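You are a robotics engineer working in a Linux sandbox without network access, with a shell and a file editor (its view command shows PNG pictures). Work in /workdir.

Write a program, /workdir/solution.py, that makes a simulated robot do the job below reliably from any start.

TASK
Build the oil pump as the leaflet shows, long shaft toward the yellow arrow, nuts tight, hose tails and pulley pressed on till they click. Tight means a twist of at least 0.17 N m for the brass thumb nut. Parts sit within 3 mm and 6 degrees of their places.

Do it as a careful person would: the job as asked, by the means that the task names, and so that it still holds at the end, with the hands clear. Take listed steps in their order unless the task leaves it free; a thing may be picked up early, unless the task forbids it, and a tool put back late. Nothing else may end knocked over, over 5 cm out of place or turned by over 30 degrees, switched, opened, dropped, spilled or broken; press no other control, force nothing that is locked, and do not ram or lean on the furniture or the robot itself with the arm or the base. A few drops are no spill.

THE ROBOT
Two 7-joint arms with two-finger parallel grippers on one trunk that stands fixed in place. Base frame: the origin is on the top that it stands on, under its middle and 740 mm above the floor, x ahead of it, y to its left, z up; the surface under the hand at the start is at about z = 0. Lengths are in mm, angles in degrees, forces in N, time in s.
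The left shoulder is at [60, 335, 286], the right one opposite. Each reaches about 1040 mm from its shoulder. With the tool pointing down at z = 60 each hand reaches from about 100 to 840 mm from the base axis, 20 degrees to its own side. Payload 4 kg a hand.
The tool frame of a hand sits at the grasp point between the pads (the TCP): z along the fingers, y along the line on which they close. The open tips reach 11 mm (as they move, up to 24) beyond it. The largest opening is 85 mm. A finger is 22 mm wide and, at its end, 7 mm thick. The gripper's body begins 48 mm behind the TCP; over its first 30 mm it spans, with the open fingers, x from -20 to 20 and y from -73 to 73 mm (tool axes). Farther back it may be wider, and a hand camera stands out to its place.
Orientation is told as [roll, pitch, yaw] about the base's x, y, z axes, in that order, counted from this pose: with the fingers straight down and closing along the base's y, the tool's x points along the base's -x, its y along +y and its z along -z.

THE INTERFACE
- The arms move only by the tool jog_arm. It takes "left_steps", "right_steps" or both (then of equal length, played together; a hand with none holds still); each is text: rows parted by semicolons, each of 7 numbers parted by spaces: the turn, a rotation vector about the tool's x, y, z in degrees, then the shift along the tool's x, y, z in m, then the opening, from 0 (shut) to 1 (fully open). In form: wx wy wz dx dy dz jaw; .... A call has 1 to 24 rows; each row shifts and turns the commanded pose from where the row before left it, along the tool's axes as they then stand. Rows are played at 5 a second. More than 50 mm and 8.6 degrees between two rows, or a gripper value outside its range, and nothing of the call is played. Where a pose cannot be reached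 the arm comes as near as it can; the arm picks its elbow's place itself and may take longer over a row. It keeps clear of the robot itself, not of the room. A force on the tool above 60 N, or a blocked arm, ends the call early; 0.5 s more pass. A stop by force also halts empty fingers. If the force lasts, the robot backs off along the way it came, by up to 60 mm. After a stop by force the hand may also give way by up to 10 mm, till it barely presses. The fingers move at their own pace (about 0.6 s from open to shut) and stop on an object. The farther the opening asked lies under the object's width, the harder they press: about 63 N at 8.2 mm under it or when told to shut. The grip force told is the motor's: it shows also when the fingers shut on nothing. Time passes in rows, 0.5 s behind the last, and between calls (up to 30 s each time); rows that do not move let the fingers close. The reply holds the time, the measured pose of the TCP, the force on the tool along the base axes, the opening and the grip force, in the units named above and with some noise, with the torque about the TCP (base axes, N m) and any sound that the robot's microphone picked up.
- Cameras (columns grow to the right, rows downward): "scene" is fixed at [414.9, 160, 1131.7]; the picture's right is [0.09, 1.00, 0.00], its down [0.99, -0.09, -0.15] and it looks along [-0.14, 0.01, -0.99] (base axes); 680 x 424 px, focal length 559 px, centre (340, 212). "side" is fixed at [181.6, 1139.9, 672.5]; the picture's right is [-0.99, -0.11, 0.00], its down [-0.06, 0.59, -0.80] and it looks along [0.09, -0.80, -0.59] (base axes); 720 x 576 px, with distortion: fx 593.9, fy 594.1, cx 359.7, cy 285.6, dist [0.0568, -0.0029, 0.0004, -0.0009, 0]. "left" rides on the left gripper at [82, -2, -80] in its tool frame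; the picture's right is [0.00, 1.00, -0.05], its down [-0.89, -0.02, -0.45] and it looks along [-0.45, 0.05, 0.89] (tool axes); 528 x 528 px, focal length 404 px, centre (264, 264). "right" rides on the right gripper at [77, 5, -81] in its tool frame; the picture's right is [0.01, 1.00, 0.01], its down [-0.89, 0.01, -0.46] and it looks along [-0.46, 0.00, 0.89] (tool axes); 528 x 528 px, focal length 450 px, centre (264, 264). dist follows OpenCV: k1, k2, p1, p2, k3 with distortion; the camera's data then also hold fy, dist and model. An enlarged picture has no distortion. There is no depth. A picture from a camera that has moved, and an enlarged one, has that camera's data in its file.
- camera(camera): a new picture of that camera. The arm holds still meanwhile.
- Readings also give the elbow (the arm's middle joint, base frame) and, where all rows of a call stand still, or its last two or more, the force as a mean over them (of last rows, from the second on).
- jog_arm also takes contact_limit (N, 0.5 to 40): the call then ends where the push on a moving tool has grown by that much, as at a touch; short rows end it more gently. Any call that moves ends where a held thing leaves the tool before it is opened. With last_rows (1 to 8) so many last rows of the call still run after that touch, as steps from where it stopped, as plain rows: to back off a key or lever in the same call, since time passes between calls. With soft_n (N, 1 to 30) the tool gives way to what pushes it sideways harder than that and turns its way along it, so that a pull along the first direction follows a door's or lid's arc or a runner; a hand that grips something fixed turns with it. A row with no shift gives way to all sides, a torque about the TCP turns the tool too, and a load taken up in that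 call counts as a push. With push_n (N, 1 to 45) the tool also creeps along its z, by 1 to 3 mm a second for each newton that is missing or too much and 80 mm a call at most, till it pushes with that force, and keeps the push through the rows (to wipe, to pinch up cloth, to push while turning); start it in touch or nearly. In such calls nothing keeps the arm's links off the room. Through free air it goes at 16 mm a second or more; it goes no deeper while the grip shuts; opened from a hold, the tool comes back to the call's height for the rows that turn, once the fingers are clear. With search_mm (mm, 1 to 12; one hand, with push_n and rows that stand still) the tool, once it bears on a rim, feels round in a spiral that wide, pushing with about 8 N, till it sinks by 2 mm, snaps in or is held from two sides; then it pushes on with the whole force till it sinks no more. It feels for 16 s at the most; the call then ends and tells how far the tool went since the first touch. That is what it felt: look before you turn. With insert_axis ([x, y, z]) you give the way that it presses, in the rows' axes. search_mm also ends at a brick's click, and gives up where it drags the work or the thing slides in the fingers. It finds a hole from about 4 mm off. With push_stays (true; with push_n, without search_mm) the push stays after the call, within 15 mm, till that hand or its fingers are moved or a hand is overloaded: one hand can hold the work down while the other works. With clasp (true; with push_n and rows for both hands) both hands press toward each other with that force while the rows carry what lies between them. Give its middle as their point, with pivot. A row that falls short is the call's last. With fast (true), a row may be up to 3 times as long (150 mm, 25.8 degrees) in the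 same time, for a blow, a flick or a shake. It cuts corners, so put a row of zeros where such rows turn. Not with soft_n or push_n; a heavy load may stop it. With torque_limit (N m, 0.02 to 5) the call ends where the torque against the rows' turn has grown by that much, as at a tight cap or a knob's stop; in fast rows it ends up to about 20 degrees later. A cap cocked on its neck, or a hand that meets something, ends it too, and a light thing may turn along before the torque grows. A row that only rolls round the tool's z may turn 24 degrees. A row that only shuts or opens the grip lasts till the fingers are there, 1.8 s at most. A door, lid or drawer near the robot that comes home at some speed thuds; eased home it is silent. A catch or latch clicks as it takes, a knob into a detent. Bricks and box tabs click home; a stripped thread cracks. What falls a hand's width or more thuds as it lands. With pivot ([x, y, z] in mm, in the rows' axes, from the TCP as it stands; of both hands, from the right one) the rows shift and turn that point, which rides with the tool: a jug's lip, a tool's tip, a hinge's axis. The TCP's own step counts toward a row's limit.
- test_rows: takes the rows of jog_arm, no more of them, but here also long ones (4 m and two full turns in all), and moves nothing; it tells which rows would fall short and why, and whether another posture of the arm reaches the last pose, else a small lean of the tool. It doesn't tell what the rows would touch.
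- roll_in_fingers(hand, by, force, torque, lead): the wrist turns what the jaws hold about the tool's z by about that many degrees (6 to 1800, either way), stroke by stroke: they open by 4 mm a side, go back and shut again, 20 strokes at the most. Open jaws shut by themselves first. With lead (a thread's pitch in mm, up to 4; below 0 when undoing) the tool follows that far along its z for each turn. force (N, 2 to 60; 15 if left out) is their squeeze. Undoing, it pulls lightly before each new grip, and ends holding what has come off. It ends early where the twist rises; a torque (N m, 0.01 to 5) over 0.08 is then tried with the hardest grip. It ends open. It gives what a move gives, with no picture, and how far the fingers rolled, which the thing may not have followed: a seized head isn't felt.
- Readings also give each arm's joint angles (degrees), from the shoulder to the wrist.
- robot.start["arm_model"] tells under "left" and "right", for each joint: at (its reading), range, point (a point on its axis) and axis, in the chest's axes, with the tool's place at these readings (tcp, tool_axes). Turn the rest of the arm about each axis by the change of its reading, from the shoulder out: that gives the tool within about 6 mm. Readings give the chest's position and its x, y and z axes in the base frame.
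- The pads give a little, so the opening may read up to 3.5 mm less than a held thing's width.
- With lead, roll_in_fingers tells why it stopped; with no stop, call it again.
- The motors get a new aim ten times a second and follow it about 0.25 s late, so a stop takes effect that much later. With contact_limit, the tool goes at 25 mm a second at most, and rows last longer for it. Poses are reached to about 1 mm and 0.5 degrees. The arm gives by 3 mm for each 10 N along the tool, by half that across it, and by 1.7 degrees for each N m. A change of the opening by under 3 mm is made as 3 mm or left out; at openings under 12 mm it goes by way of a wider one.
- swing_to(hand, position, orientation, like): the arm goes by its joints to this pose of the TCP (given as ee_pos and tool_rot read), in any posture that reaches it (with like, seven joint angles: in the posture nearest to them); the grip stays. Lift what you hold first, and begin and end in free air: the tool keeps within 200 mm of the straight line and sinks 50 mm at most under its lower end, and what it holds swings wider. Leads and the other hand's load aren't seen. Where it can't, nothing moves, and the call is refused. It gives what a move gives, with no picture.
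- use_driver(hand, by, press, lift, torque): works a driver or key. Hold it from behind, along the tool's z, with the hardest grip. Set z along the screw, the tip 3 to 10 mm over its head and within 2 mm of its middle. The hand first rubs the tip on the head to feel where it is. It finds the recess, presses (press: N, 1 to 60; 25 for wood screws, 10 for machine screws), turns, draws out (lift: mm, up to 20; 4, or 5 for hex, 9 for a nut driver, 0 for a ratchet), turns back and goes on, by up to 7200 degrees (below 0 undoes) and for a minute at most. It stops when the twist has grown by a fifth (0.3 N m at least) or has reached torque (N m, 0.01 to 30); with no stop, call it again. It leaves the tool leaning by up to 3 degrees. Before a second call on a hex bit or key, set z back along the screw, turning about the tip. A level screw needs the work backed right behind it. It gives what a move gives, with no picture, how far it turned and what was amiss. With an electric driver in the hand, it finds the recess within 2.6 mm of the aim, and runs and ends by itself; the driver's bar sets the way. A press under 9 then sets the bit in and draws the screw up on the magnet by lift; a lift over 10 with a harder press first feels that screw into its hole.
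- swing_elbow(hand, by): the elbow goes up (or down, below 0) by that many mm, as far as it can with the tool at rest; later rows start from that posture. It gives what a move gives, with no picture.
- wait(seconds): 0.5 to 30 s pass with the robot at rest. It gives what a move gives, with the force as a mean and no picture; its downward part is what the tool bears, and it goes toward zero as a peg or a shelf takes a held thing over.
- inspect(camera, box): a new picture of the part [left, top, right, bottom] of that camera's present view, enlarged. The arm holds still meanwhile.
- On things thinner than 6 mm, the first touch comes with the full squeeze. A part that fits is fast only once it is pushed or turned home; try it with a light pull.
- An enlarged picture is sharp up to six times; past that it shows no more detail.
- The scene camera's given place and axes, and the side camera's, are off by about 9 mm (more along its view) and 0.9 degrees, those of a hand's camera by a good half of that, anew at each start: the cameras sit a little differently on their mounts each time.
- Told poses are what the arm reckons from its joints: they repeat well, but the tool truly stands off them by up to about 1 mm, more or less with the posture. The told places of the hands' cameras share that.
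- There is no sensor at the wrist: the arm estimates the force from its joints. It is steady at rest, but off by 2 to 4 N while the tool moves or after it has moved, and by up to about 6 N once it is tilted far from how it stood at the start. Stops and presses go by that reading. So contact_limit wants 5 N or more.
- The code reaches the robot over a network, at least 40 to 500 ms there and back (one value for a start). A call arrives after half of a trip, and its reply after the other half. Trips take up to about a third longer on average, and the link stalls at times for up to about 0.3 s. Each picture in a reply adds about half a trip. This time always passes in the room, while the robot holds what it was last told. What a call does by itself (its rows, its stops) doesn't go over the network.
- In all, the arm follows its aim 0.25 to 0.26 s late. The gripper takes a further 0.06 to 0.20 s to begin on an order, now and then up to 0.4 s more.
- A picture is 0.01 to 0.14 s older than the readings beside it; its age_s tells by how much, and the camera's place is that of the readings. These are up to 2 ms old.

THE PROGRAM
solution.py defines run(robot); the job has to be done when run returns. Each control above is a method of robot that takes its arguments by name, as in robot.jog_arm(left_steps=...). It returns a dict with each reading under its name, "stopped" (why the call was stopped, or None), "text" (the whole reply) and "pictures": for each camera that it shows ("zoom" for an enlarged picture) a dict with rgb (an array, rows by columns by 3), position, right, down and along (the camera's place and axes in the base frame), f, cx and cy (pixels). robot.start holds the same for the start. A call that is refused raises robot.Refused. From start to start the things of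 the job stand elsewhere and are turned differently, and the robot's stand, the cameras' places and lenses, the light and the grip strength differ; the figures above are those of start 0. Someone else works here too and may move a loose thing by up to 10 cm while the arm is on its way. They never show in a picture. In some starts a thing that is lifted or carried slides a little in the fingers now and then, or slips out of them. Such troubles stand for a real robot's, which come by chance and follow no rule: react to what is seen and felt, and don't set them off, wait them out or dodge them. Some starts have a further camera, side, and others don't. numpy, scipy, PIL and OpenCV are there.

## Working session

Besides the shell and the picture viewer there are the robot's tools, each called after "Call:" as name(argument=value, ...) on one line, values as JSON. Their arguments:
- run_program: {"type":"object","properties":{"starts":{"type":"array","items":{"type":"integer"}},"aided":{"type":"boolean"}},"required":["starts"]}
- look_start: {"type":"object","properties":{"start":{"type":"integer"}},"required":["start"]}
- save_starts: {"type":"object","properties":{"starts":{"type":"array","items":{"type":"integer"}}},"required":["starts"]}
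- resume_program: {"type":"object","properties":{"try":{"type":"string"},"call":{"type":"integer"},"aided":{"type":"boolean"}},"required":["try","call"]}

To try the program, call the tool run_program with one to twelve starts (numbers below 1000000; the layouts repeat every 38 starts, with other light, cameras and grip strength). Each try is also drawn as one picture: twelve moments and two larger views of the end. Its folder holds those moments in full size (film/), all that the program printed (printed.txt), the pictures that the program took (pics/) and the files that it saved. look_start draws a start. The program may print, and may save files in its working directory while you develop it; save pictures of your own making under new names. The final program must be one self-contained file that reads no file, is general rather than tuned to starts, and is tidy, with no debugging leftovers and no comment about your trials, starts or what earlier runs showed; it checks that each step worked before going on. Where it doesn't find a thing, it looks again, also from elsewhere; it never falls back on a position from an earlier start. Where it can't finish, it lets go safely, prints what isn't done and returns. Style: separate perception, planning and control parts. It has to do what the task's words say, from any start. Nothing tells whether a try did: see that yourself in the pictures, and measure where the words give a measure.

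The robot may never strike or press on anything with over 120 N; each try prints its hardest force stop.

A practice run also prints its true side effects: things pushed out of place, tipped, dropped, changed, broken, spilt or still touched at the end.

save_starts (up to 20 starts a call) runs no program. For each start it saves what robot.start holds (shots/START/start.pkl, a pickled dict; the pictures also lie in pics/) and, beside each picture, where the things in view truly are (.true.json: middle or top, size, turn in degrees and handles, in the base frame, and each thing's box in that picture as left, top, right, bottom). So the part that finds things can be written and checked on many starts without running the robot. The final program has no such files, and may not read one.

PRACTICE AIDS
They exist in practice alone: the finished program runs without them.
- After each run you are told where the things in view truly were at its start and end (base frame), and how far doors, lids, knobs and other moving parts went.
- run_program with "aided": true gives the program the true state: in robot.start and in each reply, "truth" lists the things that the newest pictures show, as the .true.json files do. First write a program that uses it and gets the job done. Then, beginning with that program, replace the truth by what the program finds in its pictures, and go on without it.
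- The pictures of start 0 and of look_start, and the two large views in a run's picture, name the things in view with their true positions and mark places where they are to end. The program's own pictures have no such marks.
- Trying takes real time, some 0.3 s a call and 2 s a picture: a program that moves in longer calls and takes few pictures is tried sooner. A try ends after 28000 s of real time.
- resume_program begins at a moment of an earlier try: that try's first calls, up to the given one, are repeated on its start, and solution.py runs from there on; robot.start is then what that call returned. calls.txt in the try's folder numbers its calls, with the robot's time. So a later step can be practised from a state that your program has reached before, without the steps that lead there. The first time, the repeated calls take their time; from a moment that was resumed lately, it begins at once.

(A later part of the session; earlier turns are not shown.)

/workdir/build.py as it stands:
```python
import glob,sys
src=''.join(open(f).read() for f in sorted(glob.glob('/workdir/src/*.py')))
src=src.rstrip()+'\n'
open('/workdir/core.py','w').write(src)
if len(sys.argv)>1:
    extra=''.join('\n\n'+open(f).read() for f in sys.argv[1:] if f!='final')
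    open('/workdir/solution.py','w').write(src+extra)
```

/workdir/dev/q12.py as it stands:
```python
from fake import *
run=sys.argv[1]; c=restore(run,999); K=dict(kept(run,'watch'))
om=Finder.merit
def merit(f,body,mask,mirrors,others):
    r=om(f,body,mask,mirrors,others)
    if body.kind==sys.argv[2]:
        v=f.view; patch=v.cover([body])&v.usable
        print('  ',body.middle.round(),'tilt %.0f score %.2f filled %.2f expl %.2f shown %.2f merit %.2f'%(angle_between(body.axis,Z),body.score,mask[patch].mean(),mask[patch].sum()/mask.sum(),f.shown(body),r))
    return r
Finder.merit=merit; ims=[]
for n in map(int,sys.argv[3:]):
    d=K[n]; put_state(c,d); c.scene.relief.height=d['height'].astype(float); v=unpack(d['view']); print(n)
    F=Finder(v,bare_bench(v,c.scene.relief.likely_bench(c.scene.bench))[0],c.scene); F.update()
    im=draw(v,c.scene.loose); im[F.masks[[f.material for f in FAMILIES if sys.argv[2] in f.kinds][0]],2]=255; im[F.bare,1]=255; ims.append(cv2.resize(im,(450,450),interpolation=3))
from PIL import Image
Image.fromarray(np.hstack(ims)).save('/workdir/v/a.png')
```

```bash
cd /workdir && ls && wc -l src/*.py && ls runs | tail -20
```

```text
build.py
calls.pkl
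core.py
dev
ed.py
hl.sh
lg.sh
log.txt
m.py
mont.py
pics
runs
shots
solution.py
src
start0
truthlib.py
v
   119 src/00_head.py
   170 src/10_shape.py
   287 src/15_parts.py
   174 src/20_view.py
    97 src/22_bench.py
   143 src/25_fit.py
   205 src/28_measure.py
   177 src/30_detect.py
   102 src/40_kin.py
    72 src/45_path.py
   465 src/50_plan.py
   217 src/60_arm.py
   154 src/70_cell.py
   401 src/80_job.py
  2783 total
019_start25
019_start3
019_start31
019_start5
020_start44
020_start46
020_start47
020_start50
024_start52
024_start53
024_start54
024_start55
024_start58
024_start59
024_start60
024_start61
024_start64
024_start65
024_start66
024_start75
```

```bash
cd /workdir && cat src/80_job.py
```

```text
# ======================================================================================
# The job
# ======================================================================================

ATTEMPTS = 14             # for each part
PRESS_FORCE = 43.0
NUT_TORQUES = ((6, 9), (0.42, 0.2))       # turns, and the twist then asked: weak pads may slip before the higher one


class Handling(Workcell):
    """Taking loose parts, and putting them down."""

    def __init__(self, robot):
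        super().__init__(robot)
        self.last_seen = {}   # kind: where one went missing

    def miss(self, body, fallen=False):
        """Notes that a part is no longer where it was."""
        self.scene.loose = [other for other in self.scene.loose if np.linalg.norm(other.middle - body.middle) > 6]
        self.last_seen[body.kind] = body.middle
        if fallen:
            self.scene.upset.add(body.kind)

    def choose(self, kind, place):
        """(part, grasp) for the next part of a kind: straight to its place if that goes well, else to the bench."""
        scene = self.scene
        if kind in self.last_seen:
            self.search(self.last_seen.pop(kind), 90, [kind], 4)
        if not any(body.kind == kind and scene.doubted(body) < 2 for body in scene.loose):
            self.search(scene.pump.middle, 500, [kind], 12)
        planners = [GraspPlanner(scene, self.ready_arms, body, place) for body in scene.loose if body.kind == kind]
        options = []
        for direct, planner in itertools.product((True, False), planners):
            body = planner.moving
            in_the_way = body.skin[:, 2].min() > scene.pump.pose[2, 3] - 15
            extra = 70 * scene.doubted(body) - 200 * in_the_way + 70 * (not direct)
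            if all(cost > extra + 50 * (not direct) for cost, _, _ in options):
                grasp = planner.grasp(body, planner.seat_goals if direct else planner.bench_goals)
                options.append((grasp.cost + extra, body, grasp))
        cost, body, grasp = min(options, key=rating, default=(np.inf, None, None))
        if np.isinf(cost):
            for planner in planners:
                self.miss(planner.moving)
                self.drag_free(planner.moving)
            raise Setback(f"no {PARTS[kind].name} was {'within reach' if planners else 'found'}")
        return body, grasp

    def toucher(self, points, loose=None):
        """(tool pose, arm) for laying shut fingers on one of these points; the pose is None if no hand can."""
        options = [(*plan_touch(self.scene, arm, points, 0, loose), arm) for arm in self.ready_arms]
        return min(options, key=lambda option: option[0] - 12 * (option[2] is self.last_used))[1:]

    def drag_free(self, body):
        """Draws a part that the fingers cannot get round toward the open, under their tips."""
        tops, step = plan_drag(self.scene, body)
        tool, arm = self.toucher(tops, body)
        if tool is not None:
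            arm.jaw = 0.0
            self.go(arm, shifted(tool, 40 * Z))
            arm.grip(0)
            arm.approach(shifted(tool, -2 * Z), 3, 6)
            arm.play([bearing_down(arm.kinematics, shifted(arm.pose, share * step), 2)
                      for share in np.linspace(0, 1, 10)], contact_limit=15)
            arm.rise(60)
            self.scene.upset.add(body.kind)

    def take(self, body, grasp):
        """Looks at a part from close by, grips it and lifts it."""
        scene, arm = self.scene, grasp.arm
        arm.jaw, bench = grasp.opening, scene.bench
        arm.shunned.append(grasp.tool)
        self.go(arm, hovering(grasp.tool))
        expected = grasp.body.at(shifted(grasp.body.pose, (scene.bench - bench) * Z))
        others = scene.bodies(body)
        view = arm.close_up(expected.middle, expected.reach + (25 if body.kind in GEARS else 14))
        seen = recognise(expected, view, others)
        if seen.score < (0.25 if scene.doubted(body) or body.kind == "dowel" else 0.42):
            scene.doubts.append(body.middle)
            self.miss(body)
            raise Setback(f"the {PARTS[body.kind].name} was not where it had been")
        scene.loose[scene.loose.index(body)] = seen
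        if seen.kind != body.kind or gap(seen.pose, expected.pose)[1] > 45:
            arm.shunned.pop()
            seen.lead = 0.3
            raise Setback(f"the {PARTS[body.kind].name} had been mistaken")
        tool = carried_over(grasp.tool, grasp.body, seen)
        arm.approach(tool @ pose(-55 * Z), 20, 12)
        arm.approach(tool, 5, 9)
        if gap(arm.pose, tool)[0] < 3:
            arm.grip(0)
        if not 0.52 * grasp.width < arm.opening < grasp.width + 3:
            arm.grip(grasp.opening)
            arm.move(hovering(tool), 20)
            scene.doubts.append(seen.middle)
            self.miss(seen, fallen=True)
            raise Setback(f"the {PARTS[body.kind].name} was not gripped")
        arm.shunned.pop()
        scene.loose.remove(seen)
        view, others = arm.look(seen.middle, seen.reach + 4), others + [arm.fingers()]
        held, bias = measure_held(seen, view, others, arm.pose), pose()
        if is_upright(seen):
            standing = measure_loose(seen, [view], others)
            held = measure_held(standing, view, others, arm.pose)
            if max(gap(held.pose, standing.pose)) < 3:
                bias = inverse(held.pose) @ standing.pose
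        arm.load = Load(held.at(inverse(arm.pose) @ held.pose), bias, arm.opening)
        arm.move(shifted(arm.pose, 25 * Z), 6)

    def check_load(self, arm):
        """Measures how the part now sits in the fingers.  Tells whether that could be seen."""
        body = arm.load.body.at(arm.pose @ arm.load.body.pose)
        view = arm.look(body.middle, body.reach + 8)
        seen = measure_carried(body, view, [self.scene.pump, arm.fingers()], arm.pose)
        if seen.score > 0.3:
            arm.load.body = seen.at(inverse(arm.pose) @ seen.pose)
        return seen.score > 0.3

    def destination(self, arm, place, on_bench=False):
        """Where the part in the hand is best put, on its seat or on the bench; None if it cannot be."""
        held = arm.held()
        planner = GraspPlanner(self.scene, self.ready_arms, held, place)
        goals = planner.bench_goals if on_bench else planner.seat_goals
        return planner.destination(arm, held, arm.pose, arm.opening, goals)[1]

    def put_down(self, arm, place):
        """Sets the part on the bench where it can best be taken again."""
        goal = self.destination(arm, place, on_bench=True)
        if goal is None:
            raise Setback(f"there was no room to put the {PARTS[arm.load.body.kind].name} down")
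        arm.shunned.append(goal.pose @ inverse(arm.load.pose))
        self.go(arm, shifted(goal.pose, 25 * Z) @ inverse(arm.load.pose))
        arm.shunned.pop()
        self.check_load(arm)
        tool = goal.pose @ inverse(arm.load.pose)
        arm.approach(shifted(tool, 12 * Z), 5, 9)
        arm.approach(shifted(tool, -2.5 * Z), 2, 6)
        self.scene.loose.append(goal)
        arm.let_go()

    def fetch(self, kind, place):
        """(arm, goal) once a part of this kind is in a hand in such a way that it can go to its place."""
        for _ in range(4):
            for arm in self.ready_arms:
                if arm.load:
                    self.put_down(arm, place)
            body, grasp = self.choose(kind, place)
            self.take(body, grasp)
            goal = self.destination(grasp.arm, place) if grasp.direct else None
            if goal:
                return grasp.arm, goal
        raise Setback(f"no hand could bring the {PARTS[kind].name} to its place")


class Assembly(Handling):
    """Fitting the parts to the pump, one after the other."""

    def build(self):
        self.get_ready()
        self.search(self.scene.pump.middle, 500, list(PARTS), 9)
        for kind, part in PARTS.items():
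            for place in part.places:
                self.fit(kind, place)

    def fit(self, kind, place):
        """Fetches a part and puts it in, as often as it takes."""
        scene, yaw, trouble = self.scene, None, None
        for _ in range(ATTEMPTS):
            try:
                felt_home = False
                if yaw is None:
                    arm, goal = self.fetch(kind, place)
                    yaw, felt_home = self.insert(arm, place, goal)
                if self.make_sure(arm, kind, place, yaw, felt_home):
                    return
                yaw = None
                raise Setback(f"the {PARTS[kind].name} did not go home")
            except Setback as setback:
                trouble = setback
                print(f"Trying again: {setback}.")
                if isinstance(setback, Dropped):
                    self.miss(setback.body, fallen=True)
                    if np.linalg.norm(scene.pump.local(setback.body.pose[:3, 3])[:2] - place) < 8:
                        arm, yaw = self.last_used, scene.yaw_of(setback.body)
        raise trouble

    def make_sure(self, arm, kind, place, yaw, felt_home):
        """Tells by sight and touch whether the part is home, after driving it there if need be."""
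        scene, home = self.scene, PARTS[kind].home
        seen = self.examine(arm, kind, place, yaw)
        if seen and angle_between(seen.axis, Z) > 7:
            scene.loose.append(seen)
            return False
        rise = np.inf if seen is None else scene.pump.local(seen.pose[:3, 3])[2] - home
        if not (felt_home and rise < 2):
            rise = self.drive_home(kind, place, yaw, seen, felt_home)
        if abs(rise) < 2:
            scene.build_in(kind, place, seen or scene.seat(kind, place, yaw=yaw))
        elif rise > 0 and seen:
            scene.loose.append(scene.seat(kind, place, home + rise, yaw))
        else:
            self.miss(scene.seat(kind, place), fallen=True)
        return abs(rise) < 2

    def insert(self, arm, place, goal):
        """Puts the part in the hand into its place and lets go.  Gives its turn, and whether it was felt to go home."""
        scene, kind, part = self.scene, goal.kind, PARTS[goal.kind]
        for attempt in range(3):
            yaw = scene.yaw_of(goal)
            if kind == "short gear":
                driving = heading(scene.fitted["long gear", SHAFTS[0]][:, 0])
                yaw += wrap(TOOTH_PITCH / 2 - driving - yaw, TOOTH_PITCH)

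            def tool_at(height):
                return scene.seat(kind, place, height, yaw).pose @ inverse(arm.load.pose)

            self.go(arm, tool_at(part.mouth + 22), 100)
            if not self.check_load(arm):
                arm.shunned.append(tool_at(part.release))
            elif max(gap(tool_at(part.mouth + 22), arm.pose)) < 4 or self.still_fits(arm, place, yaw):
                arm.move(tool_at(part.mouth + 8), 8)
                around = scene.pump.world((*place, min(part.mouth, COVER_TOP)))
                view = arm.close_up(around, 50 if goal.reach < 60 else 100)
                scene.anchor(measure_pump(scene.pump, view, [arm.held()]).pose)
                arm.approach(tool_at(part.mouth + 3), 5, 10)
                clicks = arm.clicks
                if self.lower_in(arm, part, tool_at, attempt):
                    if part.fit == "thread":
                        return yaw, self.run_down(arm, place)
                    arm.let_go()
                    return yaw, part.fit == "loose" or part.fit == "snap" and arm.clicks > clicks
                arm.shunned.append(tool_at(part.release))
                arm.move(raised(arm.pose, tool_at(part.mouth + 22)[2, 3]), 8)
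            goal = self.destination(arm, place)
            if goal is None:
                break
        raise Setback(f"the {part.name} did not go in")

    def still_fits(self, arm, place, yaw):
        """Whether a part that has slid in the fingers can still be seated with this turn."""
        held = arm.held()
        planner = GraspPlanner(self.scene, self.ready_arms, held, place)
        tool = self.scene.seat(held.kind, place, planner.part.release, yaw).pose @ inverse(arm.load.pose)
        return bool(planner.seat_goals(held, arm.pose)) and np.isfinite(planner.release_cost(arm, tool, arm.opening))

    def lower_in(self, arm, part, tool_at, attempt):
        """Lowers the part into what guides it, feeling for the way.  Tells whether it is in far enough to let go."""
        clicks = arm.clicks

        def height():
            return self.scene.pump.local(arm.held().pose[:3, 3])[2]

        def pressed():
            return arm.clicks > clicks or height() < part.release + (0.3 if part.fit == "tight" else -3)

        low_enough = {"loose": part.home + 1.5, "thread": part.mouth - 2.5}.get(part.fit, part.mouth - 3)
        arm.approach(tool_at(part.release - 1.5), 3, 8)
        for radius in (2.5, 4, 5.5):
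            if height() < low_enough or part.fit != "loose" and radius > 2.5 and height() < part.mouth - 0.7:
                break
            arm.wiggle(arm.held().middle, radius, {TOOTH_PITCH: 20, 180: 2, 360: 2}.get(part.period, 0))
            arm.approach(shifted(arm.pose, Z * (part.release - 1.5 - height())), 3, 8)
        if part.fit in ("tight", "snap"):
            arm.press(PRESS_FORCE if height() < part.mouth + 0.5 + attempt else 15, pressed)
        if part.fit == "tight":
            low_enough = (part.mouth + part.release) / 2
        return height() < low_enough + 0.5 + attempt

    def run_down(self, arm, place):
        """Starts the nut in the fingers on its stud, screws it down and leaves it.  Tells whether it came tight."""
        centre, start = arm.held().middle, arm.pose
        forward = plan_stroke(self.scene, arm, start)[1]
        arm.play([bearing_down(arm.kinematics, spun(start, centre, -angle), 2)
                  for angle in np.arange(0, min(forward, 190) + 1, 8)])
        arm.relax()
        arm.load = None
        return self.tighten(arm, place)

    def tighten(self, arm, place):
        """Turns the nut between the fingers, stroke by stroke, until the twist rises three times running."""
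        pump, width, tight = self.scene.pump, 25 * self.scene.pump.scale, False
        arm.grip(width + 8)
        arm.move(pose(pump.world((*place, COVER_TOP + 12)) + fingertip(width) * Z,
                      turn_onto(arm.aim[:3, 2], -Z) @ arm.aim[:3, :3]), 5)
        back, forward = plan_stroke(self.scene, arm, arm.aim)
        stroke = np.clip(forward - back - 20, 40, 200)
        arm.roll(max(back, (back + forward - stroke) / 2 - 10))
        for turns in np.arange(0, 11, stroke / 360):
            torque, begin = float(np.interp(turns, *NUT_TORQUES)), arm.aim
            arm.grip(0)
            if not arm.roll(stroke, torque_limit=torque):
                tight = not any(arm.roll(12, 2, torque_limit=min(torque, 0.28)) for _ in range(2))
            arm.grip(width + 8)
            if tight:
                break
            arm.roll(20 - (heading((inverse(begin) @ arm.aim)[:, 0]) + 20) % 360)
            if max(gap(arm.aim, begin)) > 0.5:
                arm.move(begin)
        arm.rise(45)
        return tight

    def examine(self, arm, kind, place, yaw):
        """The part as it is seen at its place, or None.  A second look is taken from another side."""
        scene = self.scene
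        for look in range(2):
            seat = scene.seat(kind, place, yaw=yaw)
            if look or arm is not self.last_used or gap(arm.pose, seat.pose)[0] > 200:
                arm.jaw = 40.0
                self.go(arm, max(calibration_poses(scene, arm.kinematics, 70), key=lambda tool: gap(tool, arm.pose)[1]))
            view = arm.close_up(seat.middle, max(seat.reach + 15, 50))
            scene.anchor(measure_pump(scene.pump, view, [seat]).pose)
            others = [scene.pump.at(shifted(scene.pump.pose, -Z))]
            seen = measure_seated(scene.seat(kind, place, yaw=yaw), view, others)
            if (seen.score > 0.33 and (look or len(visible_edges(seen, view, others)) > 55)
                    and (kind != "bush" or is_bronze(view, seen.world(circle(8.2, 13.9))))):
                return seen
        return None

    def drive_home(self, kind, place, yaw, seen, felt_home):
        """Presses or screws a part home.  Gives how far above home it is then felt; below it if it is not there."""
        scene, part = self.scene, PARTS[kind]
        if kind == "bush" and seen is None:
            return -np.inf
        force = PRESS_FORCE if part.fit in ("tight", "snap") else 22
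        rise = max(self.press_on(scene.seat(kind, place, yaw=yaw), crown, force) for crown in part.crowns)
        if part.fit == "thread" and rise > -2 and (rise > 2 or not felt_home):
            self.tighten_anew(scene.seat(kind, place, part.home + rise), place)
            rise = self.press_on(scene.seat(kind, place), part.crowns[0], force)
        return rise

    def press_on(self, seat, crown, force):
        """Presses on a point of a part's top with shut fingers.  Gives how far above home that point then is."""
        scene, part, pump = self.scene, PARTS[seat.kind], self.scene.pump
        tool, arm = self.toucher([seat.world(crown)])
        if tool is None:
            raise Setback(f"no hand could press on the {part.name}")
        arm.jaw = 0.0
        self.go(arm, shifted(tool, (part.mouth - part.home + 20) * Z), 100)
        tool = scene.pump.pose @ inverse(pump.pose) @ tool
        arm.grip(0)
        clicks = arm.clicks

        def rise():
            return (arm.pose[2, 3] - tool[2, 3]) / pump.scale

        arm.approach(shifted(tool, -3 * Z), 3, 8)
        if rise() > -2.5:
            arm.press(force, lambda: arm.clicks > clicks or rise() < (-3 if part.fit == "snap" else 0.3))
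        felt = rise()
        arm.rise(50)
        return felt

    def tighten_anew(self, nut, place):
        """Backs a nut off a little, so that its thread can catch, and screws it down again."""
        scene = self.scene
        planner = GraspPlanner(scene, self.ready_arms, nut, place)
        grasp, pump = planner.grasp(nut, planner.seat_goals), scene.pump
        if np.isinf(grasp.cost):
            raise Setback("no hand could reach the nut")
        arm = grasp.arm
        goal = planner.destination(arm, nut, grasp.tool, grasp.width, planner.seat_goals)[1]
        tool = pose(nut.pose[:3, 3], goal.pose[:3, :3]) @ inverse(nut.pose) @ grasp.tool
        arm.jaw = grasp.width + 8
        self.go(arm, shifted(tool, 50 * Z), 100)
        if not arm.approach(scene.pump.pose @ inverse(pump.pose) @ tool, 5, 9):
            arm.rise(50)
            raise Setback("the fingers did not get round the nut")
        back, forward = plan_stroke(scene, arm, arm.aim)
        arm.roll(forward)
        arm.grip(0)
        arm.roll(back - forward)
        if not self.tighten(arm, place):
            raise Setback("the nut did not come tight")

    def unfinished(self):
        fitted = self.scene.fitted if self.scene else {}
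        return [part.name for kind, part in PARTS.items() for place in part.places if (kind, place) not in fitted]

    def clear_hands(self):
        """Puts down what is still held, and takes the hands away from the work."""
        for arm in self.ready_arms:
            for _ in range(3):
                if arm.load:
                    with contextlib.suppress(Setback):
                        self.put_down(arm, PARTS[arm.load.body.kind].places[0])
            if arm.load:
                with contextlib.suppress(Setback):
                    arm.approach(resting(arm.held(), self.scene.bench).pose @ inverse(arm.load.pose), 5, 7)
                    arm.let_go()
        if self.last_used:
            idle = self.other(self.last_used)
            self.last_used.travel(plan_parking(self.scene, self.last_used, swept_spheres(idle.kinematics, [idle.joints])))


def run(robot):
    job = Assembly(robot)
    try:
        job.build()
        print("The oil pump is built.")
    except (Setback, robot.Refused) as trouble:
        print(f"Stopped: {trouble}. Not fitted: {', '.join(job.unfinished())}.")
    job.clear_hands()
```

```bash
cd /workdir && export OMP_NUM_THREADS=1 && python3 build.py && timeout 500 python3 dev/q12.py 024_start55 "long gear" 277 306 2>&1 | tail -30
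```

```text
277
   [110. -72.  37.] tilt 0 score 0.13 filled 0.68 expl 0.56 shown 1.00 merit 0.00
   [ 96. -53.  30.] tilt 40 score 0.21 filled 0.68 expl 0.87 shown 1.00 merit 0.00
   [ 96. -53.  15.] tilt 90 score 0.37 filled 0.82 expl 0.97 shown 1.00 merit 1.35
   [109. -89.  16.] tilt 90 score 0.20 filled 0.64 expl 0.77 shown 1.00 merit 0.00
   [ 99. -58.  11.] tilt 108 score 0.23 filled 0.71 expl 0.87 shown 1.00 merit 0.00
   [108. -87.  11.] tilt 108 score 0.18 filled 0.65 expl 0.78 shown 1.00 merit 0.00
   [ -89. -145.   37.] tilt 0 score 0.02 filled 0.48 expl 0.82 shown 0.82 merit 0.00
   [ -88. -151.   30.] tilt 40 score 0.17 filled 0.62 expl 0.87 shown 0.68 merit 0.00
   [ -99. -140.   15.] tilt 90 score 0.14 filled 0.67 expl 0.82 shown 0.54 merit 0.00
   [-100. -136.   15.] tilt 90 score 0.07 filled 0.64 expl 0.71 shown 0.41 merit 0.00
   [-101. -147.   11.] tilt 108 score 0.16 filled 0.62 expl 0.80 shown 0.53 merit 0.00
   [-102. -134.   11.] tilt 108 score 0.16 filled 0.66 expl 0.96 shown 0.60 merit 0.00
   [224. -89.  37.] tilt 0 score 0.07 filled 0.11 expl 0.49 shown 1.00 merit 0.00
   [219. -89.  30.] tilt 40 score 0.13 filled 0.10 expl 0.50 shown 1.00 merit 0.00
   [ 223. -104.   15.] tilt 91 score 0.32 filled 0.04 expl 0.20 shown 1.00 merit 0.00
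   [229. -84.  15.] tilt 89 score 0.30 filled 0.13 expl 0.69 shown 1.00 merit 0.00
   [255. -97.  11.] tilt 108 score 0.19 filled 0.27 expl 0.87 shown 0.48 merit 0.00
   [246. -79.  11.] tilt 108 score 0.16 filled 0.07 expl 0.38 shown 0.86 merit 0.00
306
   [125. -79.  37.] tilt 0 score 0.16 filled 0.26 expl 0.25 shown 1.00 merit 0.00
   [100. -50.  30.] tilt 40 score 0.22 filled 0.68 expl 0.81 shown 1.00 merit 0.00
   [ 95. -55.  16.] tilt 90 score 0.40 filled 0.81 expl 0.96 shown 1.00 merit 1.36
   [113. -90.  16.] tilt 90 score 0.35 filled 0.59 expl 0.69 shown 1.00 merit 0.00
   [ 97. -60.  11.] tilt 108 score 0.30 filled 0.71 expl 0.87 shown 1.00 merit 0.00
   [107. -88.  11.] tilt 108 score 0.27 filled 0.63 expl 0.78 shown 1.00 merit 0.00
   [358. -51.  37.] tilt 0 score 0.53 filled 0.81 expl 0.97 shown 1.00 merit 1.50
```

```bash
cd /workdir && cat src/30_detect.py src/70_cell.py
```

```text
def materials(view, bare):
    """Masks of the materials, told by their colours against the bench round them."""
    logs = np.log(cv2.GaussianBlur(view.rgb.astype(np.float32), (0, 0), 1.3) + 10)
    weight = bare[::8, ::8].astype(np.float32)
    bench = cv2.GaussianBlur(logs[::8, ::8] * weight[..., None], (0, 0), 10) + 1e-3 * np.median(logs[bare], axis=0)
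    bench /= cv2.GaussianBlur(weight, (0, 0), 10)[..., None] + 1e-3
    logs -= cv2.resize(bench, bare.shape[::-1])
    (red, blue), light = np.moveaxis(tint(logs), -1, 0), logs[..., 1]
    masks = {"wood": (red > 0.03) & (red - blue < 0.3) & (light < -0.25),
             "green": red < -0.25,
             "black": (blue - red > 0.08) & (red > -0.3) & (light < -0.35),
             "steel": (blue - red > 0.07) & (red > -0.27) & (light > -0.6),
             "bright": (blue - red > 0.07) & (red > -0.27) & (light > -0.33),
             "brass": (red - blue > 0.35) | (blue < -0.15) & (red > -0.25)}
    return {name: mask & view.usable & ~bare for name, mask in masks.items()}


def lying_poses(kind, tilt):
    """The rotations in which a thing is tried at this tilt."""
    period = PARTS[kind].period if kind in PARTS else 180
    step, upright = 3 if SHAPES[kind].reach > 60 else 6, tilt % 180 == 0
    yaws = np.arange(0, (period or step) if upright else 360, step)
    rolls = (0, period / 2) if period and not upright else (0,)
    return [turn(Z * yaw) @ turn(Y * tilt) @ turn(Z * roll) for yaw in yaws for roll in rolls]


@dataclass(frozen=True)
class Family:
    """Things that look alike from afar."""
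    kinds: tuple
    material: str
    size: float               # of the patch of material that gives one away
    least_share: float        # of the material in that patch
    lookalikes: tuple         # other things of that colour


FAMILIES = (
    Family(("block",), "wood", 170, 0.2, ("robot", "base")),
    Family(("cover",), "green", 110, 0.3, ("base",)),
    Family(("case",), "steel", 130, 0.18, ("robot", "base")),
    Family(("pulley",), "black", 44, 0.25, ("robot", "base", "block", "cover")),
    Family(GEARS, "steel", 36, 0.15, ("robot", "bolts", "case", "cover")),
    Family(("nut", "hose tail", "bush"), "brass", 26, 0.15, ("arrow",)),
    Family(("dowel",), "bright", 9, 0.15,
           ("robot", "bolts", "case", "cover", "pulley", "long gear", "short gear", "nut", "hose tail", "bush")),
)


class Finder:
    """Finds the loose things in one view, and brings the scene up to date."""

    def __init__(self, view, bare, scene):
        self.view, self.bare, self.scene = view, bare, scene
        self.masks = materials(view, bare)
        self.density = view.pixels_per_mm(view.at_height(view.centre, scene.bench))

    def update(self):
        view, scene = self.view, self.scene
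        scene.loose = [body for body in scene.loose if not self.gone(body)]
        trim = [Body(kind, scene.pump.pose, scene.pump.scale) for kind in ("arrow", "bolts")]
        for family in FAMILIES:
            kinds = [kind for kind in family.kinds if scene.lacks(kind)]
            if kinds:
                known = [body for body in trim + scene.built() + scene.bodies() if body.kind in family.lookalikes]
                known += [body for body in scene.built() if body.kind in family.kinds]
                if family.size > 50 and kinds[0] in scene.upset:
                    known.remove(scene.pump)
                mask = self.masks[family.material] & ~view.cover(known, 2.5)
                for pixel in self.candidates(mask, family):
                    self.explain(pixel, kinds, mask, family)

    def box(self, mask, size):
        """The mask's area in square mm within a square of this size round each pixel."""
        side = round(size * self.density) | 1
        return cv2.boxFilter(mask.astype(np.float32), -1, (side, side), borderType=cv2.BORDER_CONSTANT) * size ** 2

    def candidates(self, mask, family):
        """Pixels in the middle of patches of the mask that have the bench, or what is known, all round them."""
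        view, size = self.view, family.size
        ground = (self.bare | view.cover(self.scene.bodies(), 8)) & view.usable
        share = self.box(self.box(mask, size), size / 2) * 4 / size ** 4
        inner = self.box(view.usable, size + 24)
        surrounded = (self.box(ground, size + 70) - self.box(ground, size + 24)
                      > (0.35 if size > 50 else 0.55) * (self.box(view.usable, size + 70) - inner))
        side = round(size * self.density / 2) | 1
        highest = share == cv2.dilate(share, np.ones((side, side), np.uint8))
        share *= highest & surrounded & (inner > 0.55 * (size + 24) ** 2)
        for _ in range(14):
            _, top, _, pixel = cv2.minMaxLoc(share)
            if top < family.least_share:
                break
            cv2.circle(share, pixel, int(0.8 * max(size, 20) * self.density), 0, -1)
            yield np.array(pixel, float)

    def shown(self, body):
        return self.view.shows(self.view.project(body.world(body.shape.surface))).mean()

    def gone(self, body):
        return (self.shown(body) > 0.5 and self.bare[self.view.cover([body])].mean() > 0.4
                and edge_support(body, self.view, tolerance=2.0)[0] < 0.4)

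    def explain(self, pixel, kinds, mask, family):
        """Enters the thing that lies at a pixel, if any, in the scene."""
        view, scene = self.view, self.scene
        spot = view.at_height(pixel, scene.bench) if family.size > 50 else scene.ground_along(view, pixel)
        sight = np.linspace(view.at_height(pixel, scene.bench), view.at_height(pixel, spot[2] + 90), 25)
        known = [body for body in scene.loose if body.kind in family.kinds and body.distance(sight).min() < 3]
        others = [body for body in scene.bodies() if body not in known]
        reach = max(SHAPES[kind].reach for kind in kinds)
        near = np.linalg.norm(view.pixels() - pixel, axis=-1) < 1.2 * reach * view.pixels_per_mm(spot)
        mask = mask & near & ~view.cover([body for body in others if body.kind in family.kinds], 1)
        options, mirrors, shade = [], family.material in ("steel", "bright"), mask.astype(np.float32)

        def consider(guess, doubt, bonus):
            body = measure_loose(guess, [view], others, doubt)
            merit = self.merit(body, mask, mirrors, others)
            if merit:
                options.append((merit + bonus, body))

        for body in known:
            if body.kind in kinds:
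                surplus = sum(other.kind == body.kind for other in scene.loose) > scene.lacks(body.kind)
                consider(body, 6, 0.05 + body.lead - 0.25 * surplus)
        leeway = 12 + reach / (2 if reach > 100 else 6)
        edges = EdgeField(view if mirrors else view.marked(mask), spot, 1.4 * reach + leeway,
                          1.1 if reach < 60 else 40 / reach)
        for tilts, bonus in ((USUAL_TILTS, 0.05), (ODD_TILTS, 0.0)):
            if tilts is ODD_TILTS and (kinds == ["dowel"] and "dowel" not in scene.upset
                                       or any(merit > 1.45 for merit, _ in options)):
                break
            for kind, tilt in [(kind, tilt) for kind in kinds for tilt in tilts.get(kind, ())]:
                guesses = [edges.slide(self.laid(kind, rotation, pixel, spot), leeway, others)
                           for rotation in lying_poses(kind, tilt)]
                for guess in () if mirrors else guesses:
                    inside = guess.middle + (guess.skin - guess.middle) * (0.8 if reach > 60 else 1.0)
                    guess.score *= sample(shade, view.project(inside)[None]).mean() ** 2
                likeliest = best(guesses)
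                consider(likeliest, 0, bonus)
                if 70 < tilt < 110:
                    consider(best(guess for guess in guesses if guess.axis @ likeliest.axis < -0.5), 0, bonus)
        if family.size > 50 and kinds[0] in scene.upset and all(merit < 1.45 for merit, _ in options):
            consider(measure_propped(self.laid(kinds[0], np.eye(3), pixel, spot), view), 0, -0.05)
        if options:
            merit, found = max(options, key=rating)
            rivals = [rival for rival, body in options if body.kind != found.kind]
            found.lead = min(0.2, merit - max(rivals, default=0))
            if self.shown(found) > (0.6 if family.size > 50 else 0.8):
                scene.loose = [body for body in scene.loose if body not in known] + [found]

    def laid(self, kind, rotation, pixel, spot):
        """A thing that rests at the spot's height and has its middle on the pixel's line of sight."""
        body = Body(kind, pose(spot, rotation), self.scene.pump.scale)
        in_block = kind == "dowel" and rotation[2, 2] > 0.99 and 12 < spot[2] - self.scene.bench < 24
        body = resting(body, spot[2] - BLOCK_SOCKET * body.scale * in_block)
        return body.at(shifted(body.pose, self.view.at_height(pixel, body.middle[2]) - body.middle))

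    def merit(self, body, mask, mirrors, others):
        """How well a body explains the edges and a patch of its material; 0 if it is not to be believed."""
        view = self.view
        patch = view.cover([body]) & view.usable
        ring = view.cover([body], 22) & ~view.cover([body], 10) & view.usable
        if self.shown(body) < 0.3 or not ring.any():
            return 0.0
        filled, explained = mask[patch].mean(), mask[patch].sum() / max(mask.sum(), 1)
        ground = (self.bare | view.cover(others, 8))[ring].mean()
        least = np.clip(1.05 - filled * explained ** 0.5, 0.25, 0.6)
        if body.kind == "dowel":
            least = 0.3 if body.pose[2, 3] > self.scene.bench + 3 else 0.42
        elif mirrors or body.kind == "cover":
            least = np.clip(least, 0.33, 0.42)
        if (body.score < least or filled < (0.4 if body.reach > 60 else 0.1) or explained < 0.5
                or self.bare[patch].mean() > 0.35 or ground < (0.72 if body.kind == "dowel" else 0.5)
                or min(other.distance(body.middle[None])[0] for other in others) < 0.5):
            return 0.0
        return body.score + explained * (1.0 if mirrors else filled)


class Workcell:
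    """Both arms and what they know of the bench: moving about, and looking for things."""

    def __init__(self, robot):
        self.robot = robot
        self.arms = {hand: Arm(robot, hand) for hand in HANDS}
        self.scene = None
        self.last_used = None

    @property
    def ready_arms(self):
        return [arm for arm in self.arms.values() if arm.pump_pose is not None]

    def other(self, arm):
        return next(other for other in self.arms.values() if other is not arm)

    def go(self, arm, goal, above_bench=150.0):
        """Brings a hand to a pose in free air, after the other arm has made way."""
        scene, idle = self.scene, self.other(arm)
        route = plan_route(scene, arm, goal, scene.bench + above_bench)
        if idle is self.last_used or arm_gap(swept_spheres(idle.kinematics, [idle.joints]), route.spheres) < 50:
            retreat = plan_parking(scene, idle, route.spheres)
            if arm_gap(retreat.spheres, swept_spheres(arm.kinematics, [arm.joints])) < 25:
                arm.travel(plan_parking(scene, arm, retreat.spheres))
                route = plan_route(scene, arm, goal, scene.bench + above_bench)
                retreat = plan_parking(scene, idle, route.spheres)
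            idle.travel(retreat)
        self.last_used = arm
        if arm.pump_pose is not None:
            scene.anchor(arm.pump_pose)
        if not arm.travel(route):
            arm.shunned.append(goal)
            raise Setback(f"the {arm.hand} hand did not get where it was sent")

    def without_robot(self, view, arm=None, margin=8):
        """The view with the arms, and the fingers of the hand that took it, marked as of no use."""
        for each in self.arms.values():
            centres, radii = each.spheres()
            view.hide_spheres(centres[:UPPER_ARM + 3] if each is arm else centres, radii + margin)
        if arm:
            view.usable &= ~view.cover([arm.fingers()], margin / 2)
        return view

    def get_ready(self):
        """Finds the pump's base and lets each hand measure it."""
        pictures = self.robot.start["pictures"]
        for attempt in range(3):
            if not self.ready_arms:
                if attempt:
                    pictures = {name: self.robot.camera(camera=name)["pictures"][name] for name in pictures}
                self.find_pump(pictures)
            for arm in sorted(self.arms.values(), key=lambda arm: gap(arm.pose, self.scene.pump.pose)[0]):
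                if arm not in self.ready_arms:
                    with contextlib.suppress(Setback):
                        self.calibrate(arm, 105 - 25 * attempt)
        if not self.ready_arms:
            raise Setback("the pump's base could not be measured")

    def find_pump(self, pictures):
        views = {name: self.without_robot(View(picture), self.arms.get(name), 12) for name, picture in pictures.items()}
        evidence = [View(picture) for picture in pictures.values()]
        score, x, y, yaw = spot_pump(evidence)
        for arm, swing in itertools.product(self.arms.values(), (1, -2)):
            if score > 0.14:
                break
            rotation = turn(X * (-25 if arm.hand == "left" else 25) * swing) @ arm.pose[:3, :3]
            arm.move(pose(arm.pose[:3, 3], rotation))
            evidence.append(arm.look())
            score, x, y, yaw = spot_pump(evidence)
        if score == 0:
            raise Setback("the pump's base was not found")
        shoulders = [arm.kinematics.shoulder for arm in self.arms.values()]
        self.scene = scene = Scene(Body("base", pose((x, y, 28), turn(Z * yaw)), 0.96), shoulders)
        for name in sorted(views, key=lambda name: (name in HANDS, name)):
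            bare, top = bare_bench(views[name], scene.relief.likely_bench(scene.bench))
            scene.relief.widen(views[name], top, scene.bench)
            scene.relief.carve(views[name], bare, scene.bench, 8 if name in HANDS else 20)
        scene.relief.lower([scene.pump.middle, 0 * X] + shoulders, (150, 130, 130, 130), (0, 0, 0, 0))
        for arm in self.arms.values():
            centres, radii = arm.spheres()
            scene.relief.lower(centres, radii + 20, centres[:, 2] - radii - 20)

    def calibrate(self, arm, spin):
        """Measures the base, by sight and touch, together with the seat of this hand's camera."""
        scene = self.scene
        left, middle, right = calibration_poses(scene, arm.kinematics, spin)
        arm.jaw, views, pad_views = 30.0, [], []
        for tool in sorted([left, right], key=arm.reluctance) + [middle]:
            self.go(arm, tool, 160)
            arm.grip(arm.jaw)
            views.append(self.without_robot(arm.look(scene.pump.middle, 90), arm))
            pads = Body("pads", arm.pose, shape=pads_shape(arm.opening))
            pad_views.append((arm.look(pads.middle, 32), pads))
        results = [(*calibrate(views, scene.pump, *pair, 15), pair) for pair in pad_views]
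        base, correction, pair = max(results, key=lambda result: result[0].score)
        if base.score < 0.5:
            raise Setback("the pump's base was not recognised")
        scene.pump, arm.correction, arm.jaw = base, correction, 8.0
        _, tool = plan_touch(scene, arm, base.world([(0, 24, 0), (0, -24, 0)]), arm.jaw)
        if tool is not None:
            self.go(arm, shifted(tool, 60 * Z), 100)
            arm.move(shifted(tool, 7 * Z), 20)
            if not arm.approach(shifted(tool, -8 * Z), 1.5, 6):
                arm.press(6, lambda: arm.pose[2, 3] < tool[2, 3] - 8)
                felt = base.at(shifted(base.pose, Z * (arm.pose[2, 3] - tool[2, 3])))
                result = calibrate(views, felt, *pair, 0.01)
                if result[0].score > base.score - 0.15:
                    scene.pump, arm.correction = result
            arm.rise(60)
        arm.pump_pose = scene.pump.pose

    def watch(self, arm):
        """Takes a sharp view from where the hand is, and brings the scene up to date with it."""
        scene = self.scene
        arm.rest()
        view = self.without_robot(arm.look_sharply(), arm, 4)
        bare, top = bare_bench(view, scene.relief.likely_bench(scene.bench))
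        if bare.any():
            Finder(view, bare, scene).update()
        known = view.cover([scene.pump] + scene.loose, 12) & view.usable
        if not scene.fitted:
            scene.relief.widen(view, top, scene.bench)
        scene.relief.carve(view, bare | known, scene.bench, 2)
        return view

    def search(self, centre, spread, kinds, most_views):
        """Looks over the bench, first near a centre, until all parts of these kinds are known."""
        scene, grid = self.scene, self.scene.relief.grid
        points = grid.points(scene.bench)
        away = np.linalg.norm((points - centre)[..., :2], axis=-1)
        interest = np.exp(-away / spread) + 0.01 * np.exp(-away / 500)
        for count in range(most_views):
            if all(map(scene.knows_all, kinds)):
                break
            low = morph(scene.relief.height < 100, cv2.MORPH_DILATE, 3)
            weights = interest * np.where(low, 1.0, 0.1) * morph(scene.relief.bench, cv2.MORPH_DILATE, 8)
            target = points[np.unravel_index(ndimage.gaussian_filter(weights, 10).argmax(), grid.shape)]
            options, distance = [], min(490, 280 + spread + 60 * count)
            for arm in self.ready_arms:
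                merit, tool = plan_vantage(scene, arm, target, distance, points[::3, ::3].reshape(-1, 3),
                                           weights[::3, ::3].ravel())
                options.append((merit + 8 * (arm is self.last_used), arm, tool))
            _, arm, tool = max(options, key=rating)
            interest[np.linalg.norm(points - target, axis=-1) < 130] *= 0.4
            if tool is not None:
                arm.jaw = WIDEST
                arm.shunned.append(tool)
                with contextlib.suppress(Setback):
                    self.go(arm, tool, 250)
                view = self.watch(arm)
                view.usable = morph(view.usable, cv2.MORPH_ERODE, 25)
                interest[view.shows(view.project(points), 60) & (unit(view.eye - points)[..., 2] > 0.65)] *= 0.08
```

```bash
cd /workdir && python3 build.py dev/log.py dev/trace.py && python3 -c "import solution" && wc -l solution.py && python3 -m pyflakes core.py 2>&1 | head; df -h /workdir | tail -1; du -sh runs
```

```text
2868 solution.py
python3.13: No module named pyflakes
/dev/vda        252G  8.0G   74G  10% /
5.9G	runs
```

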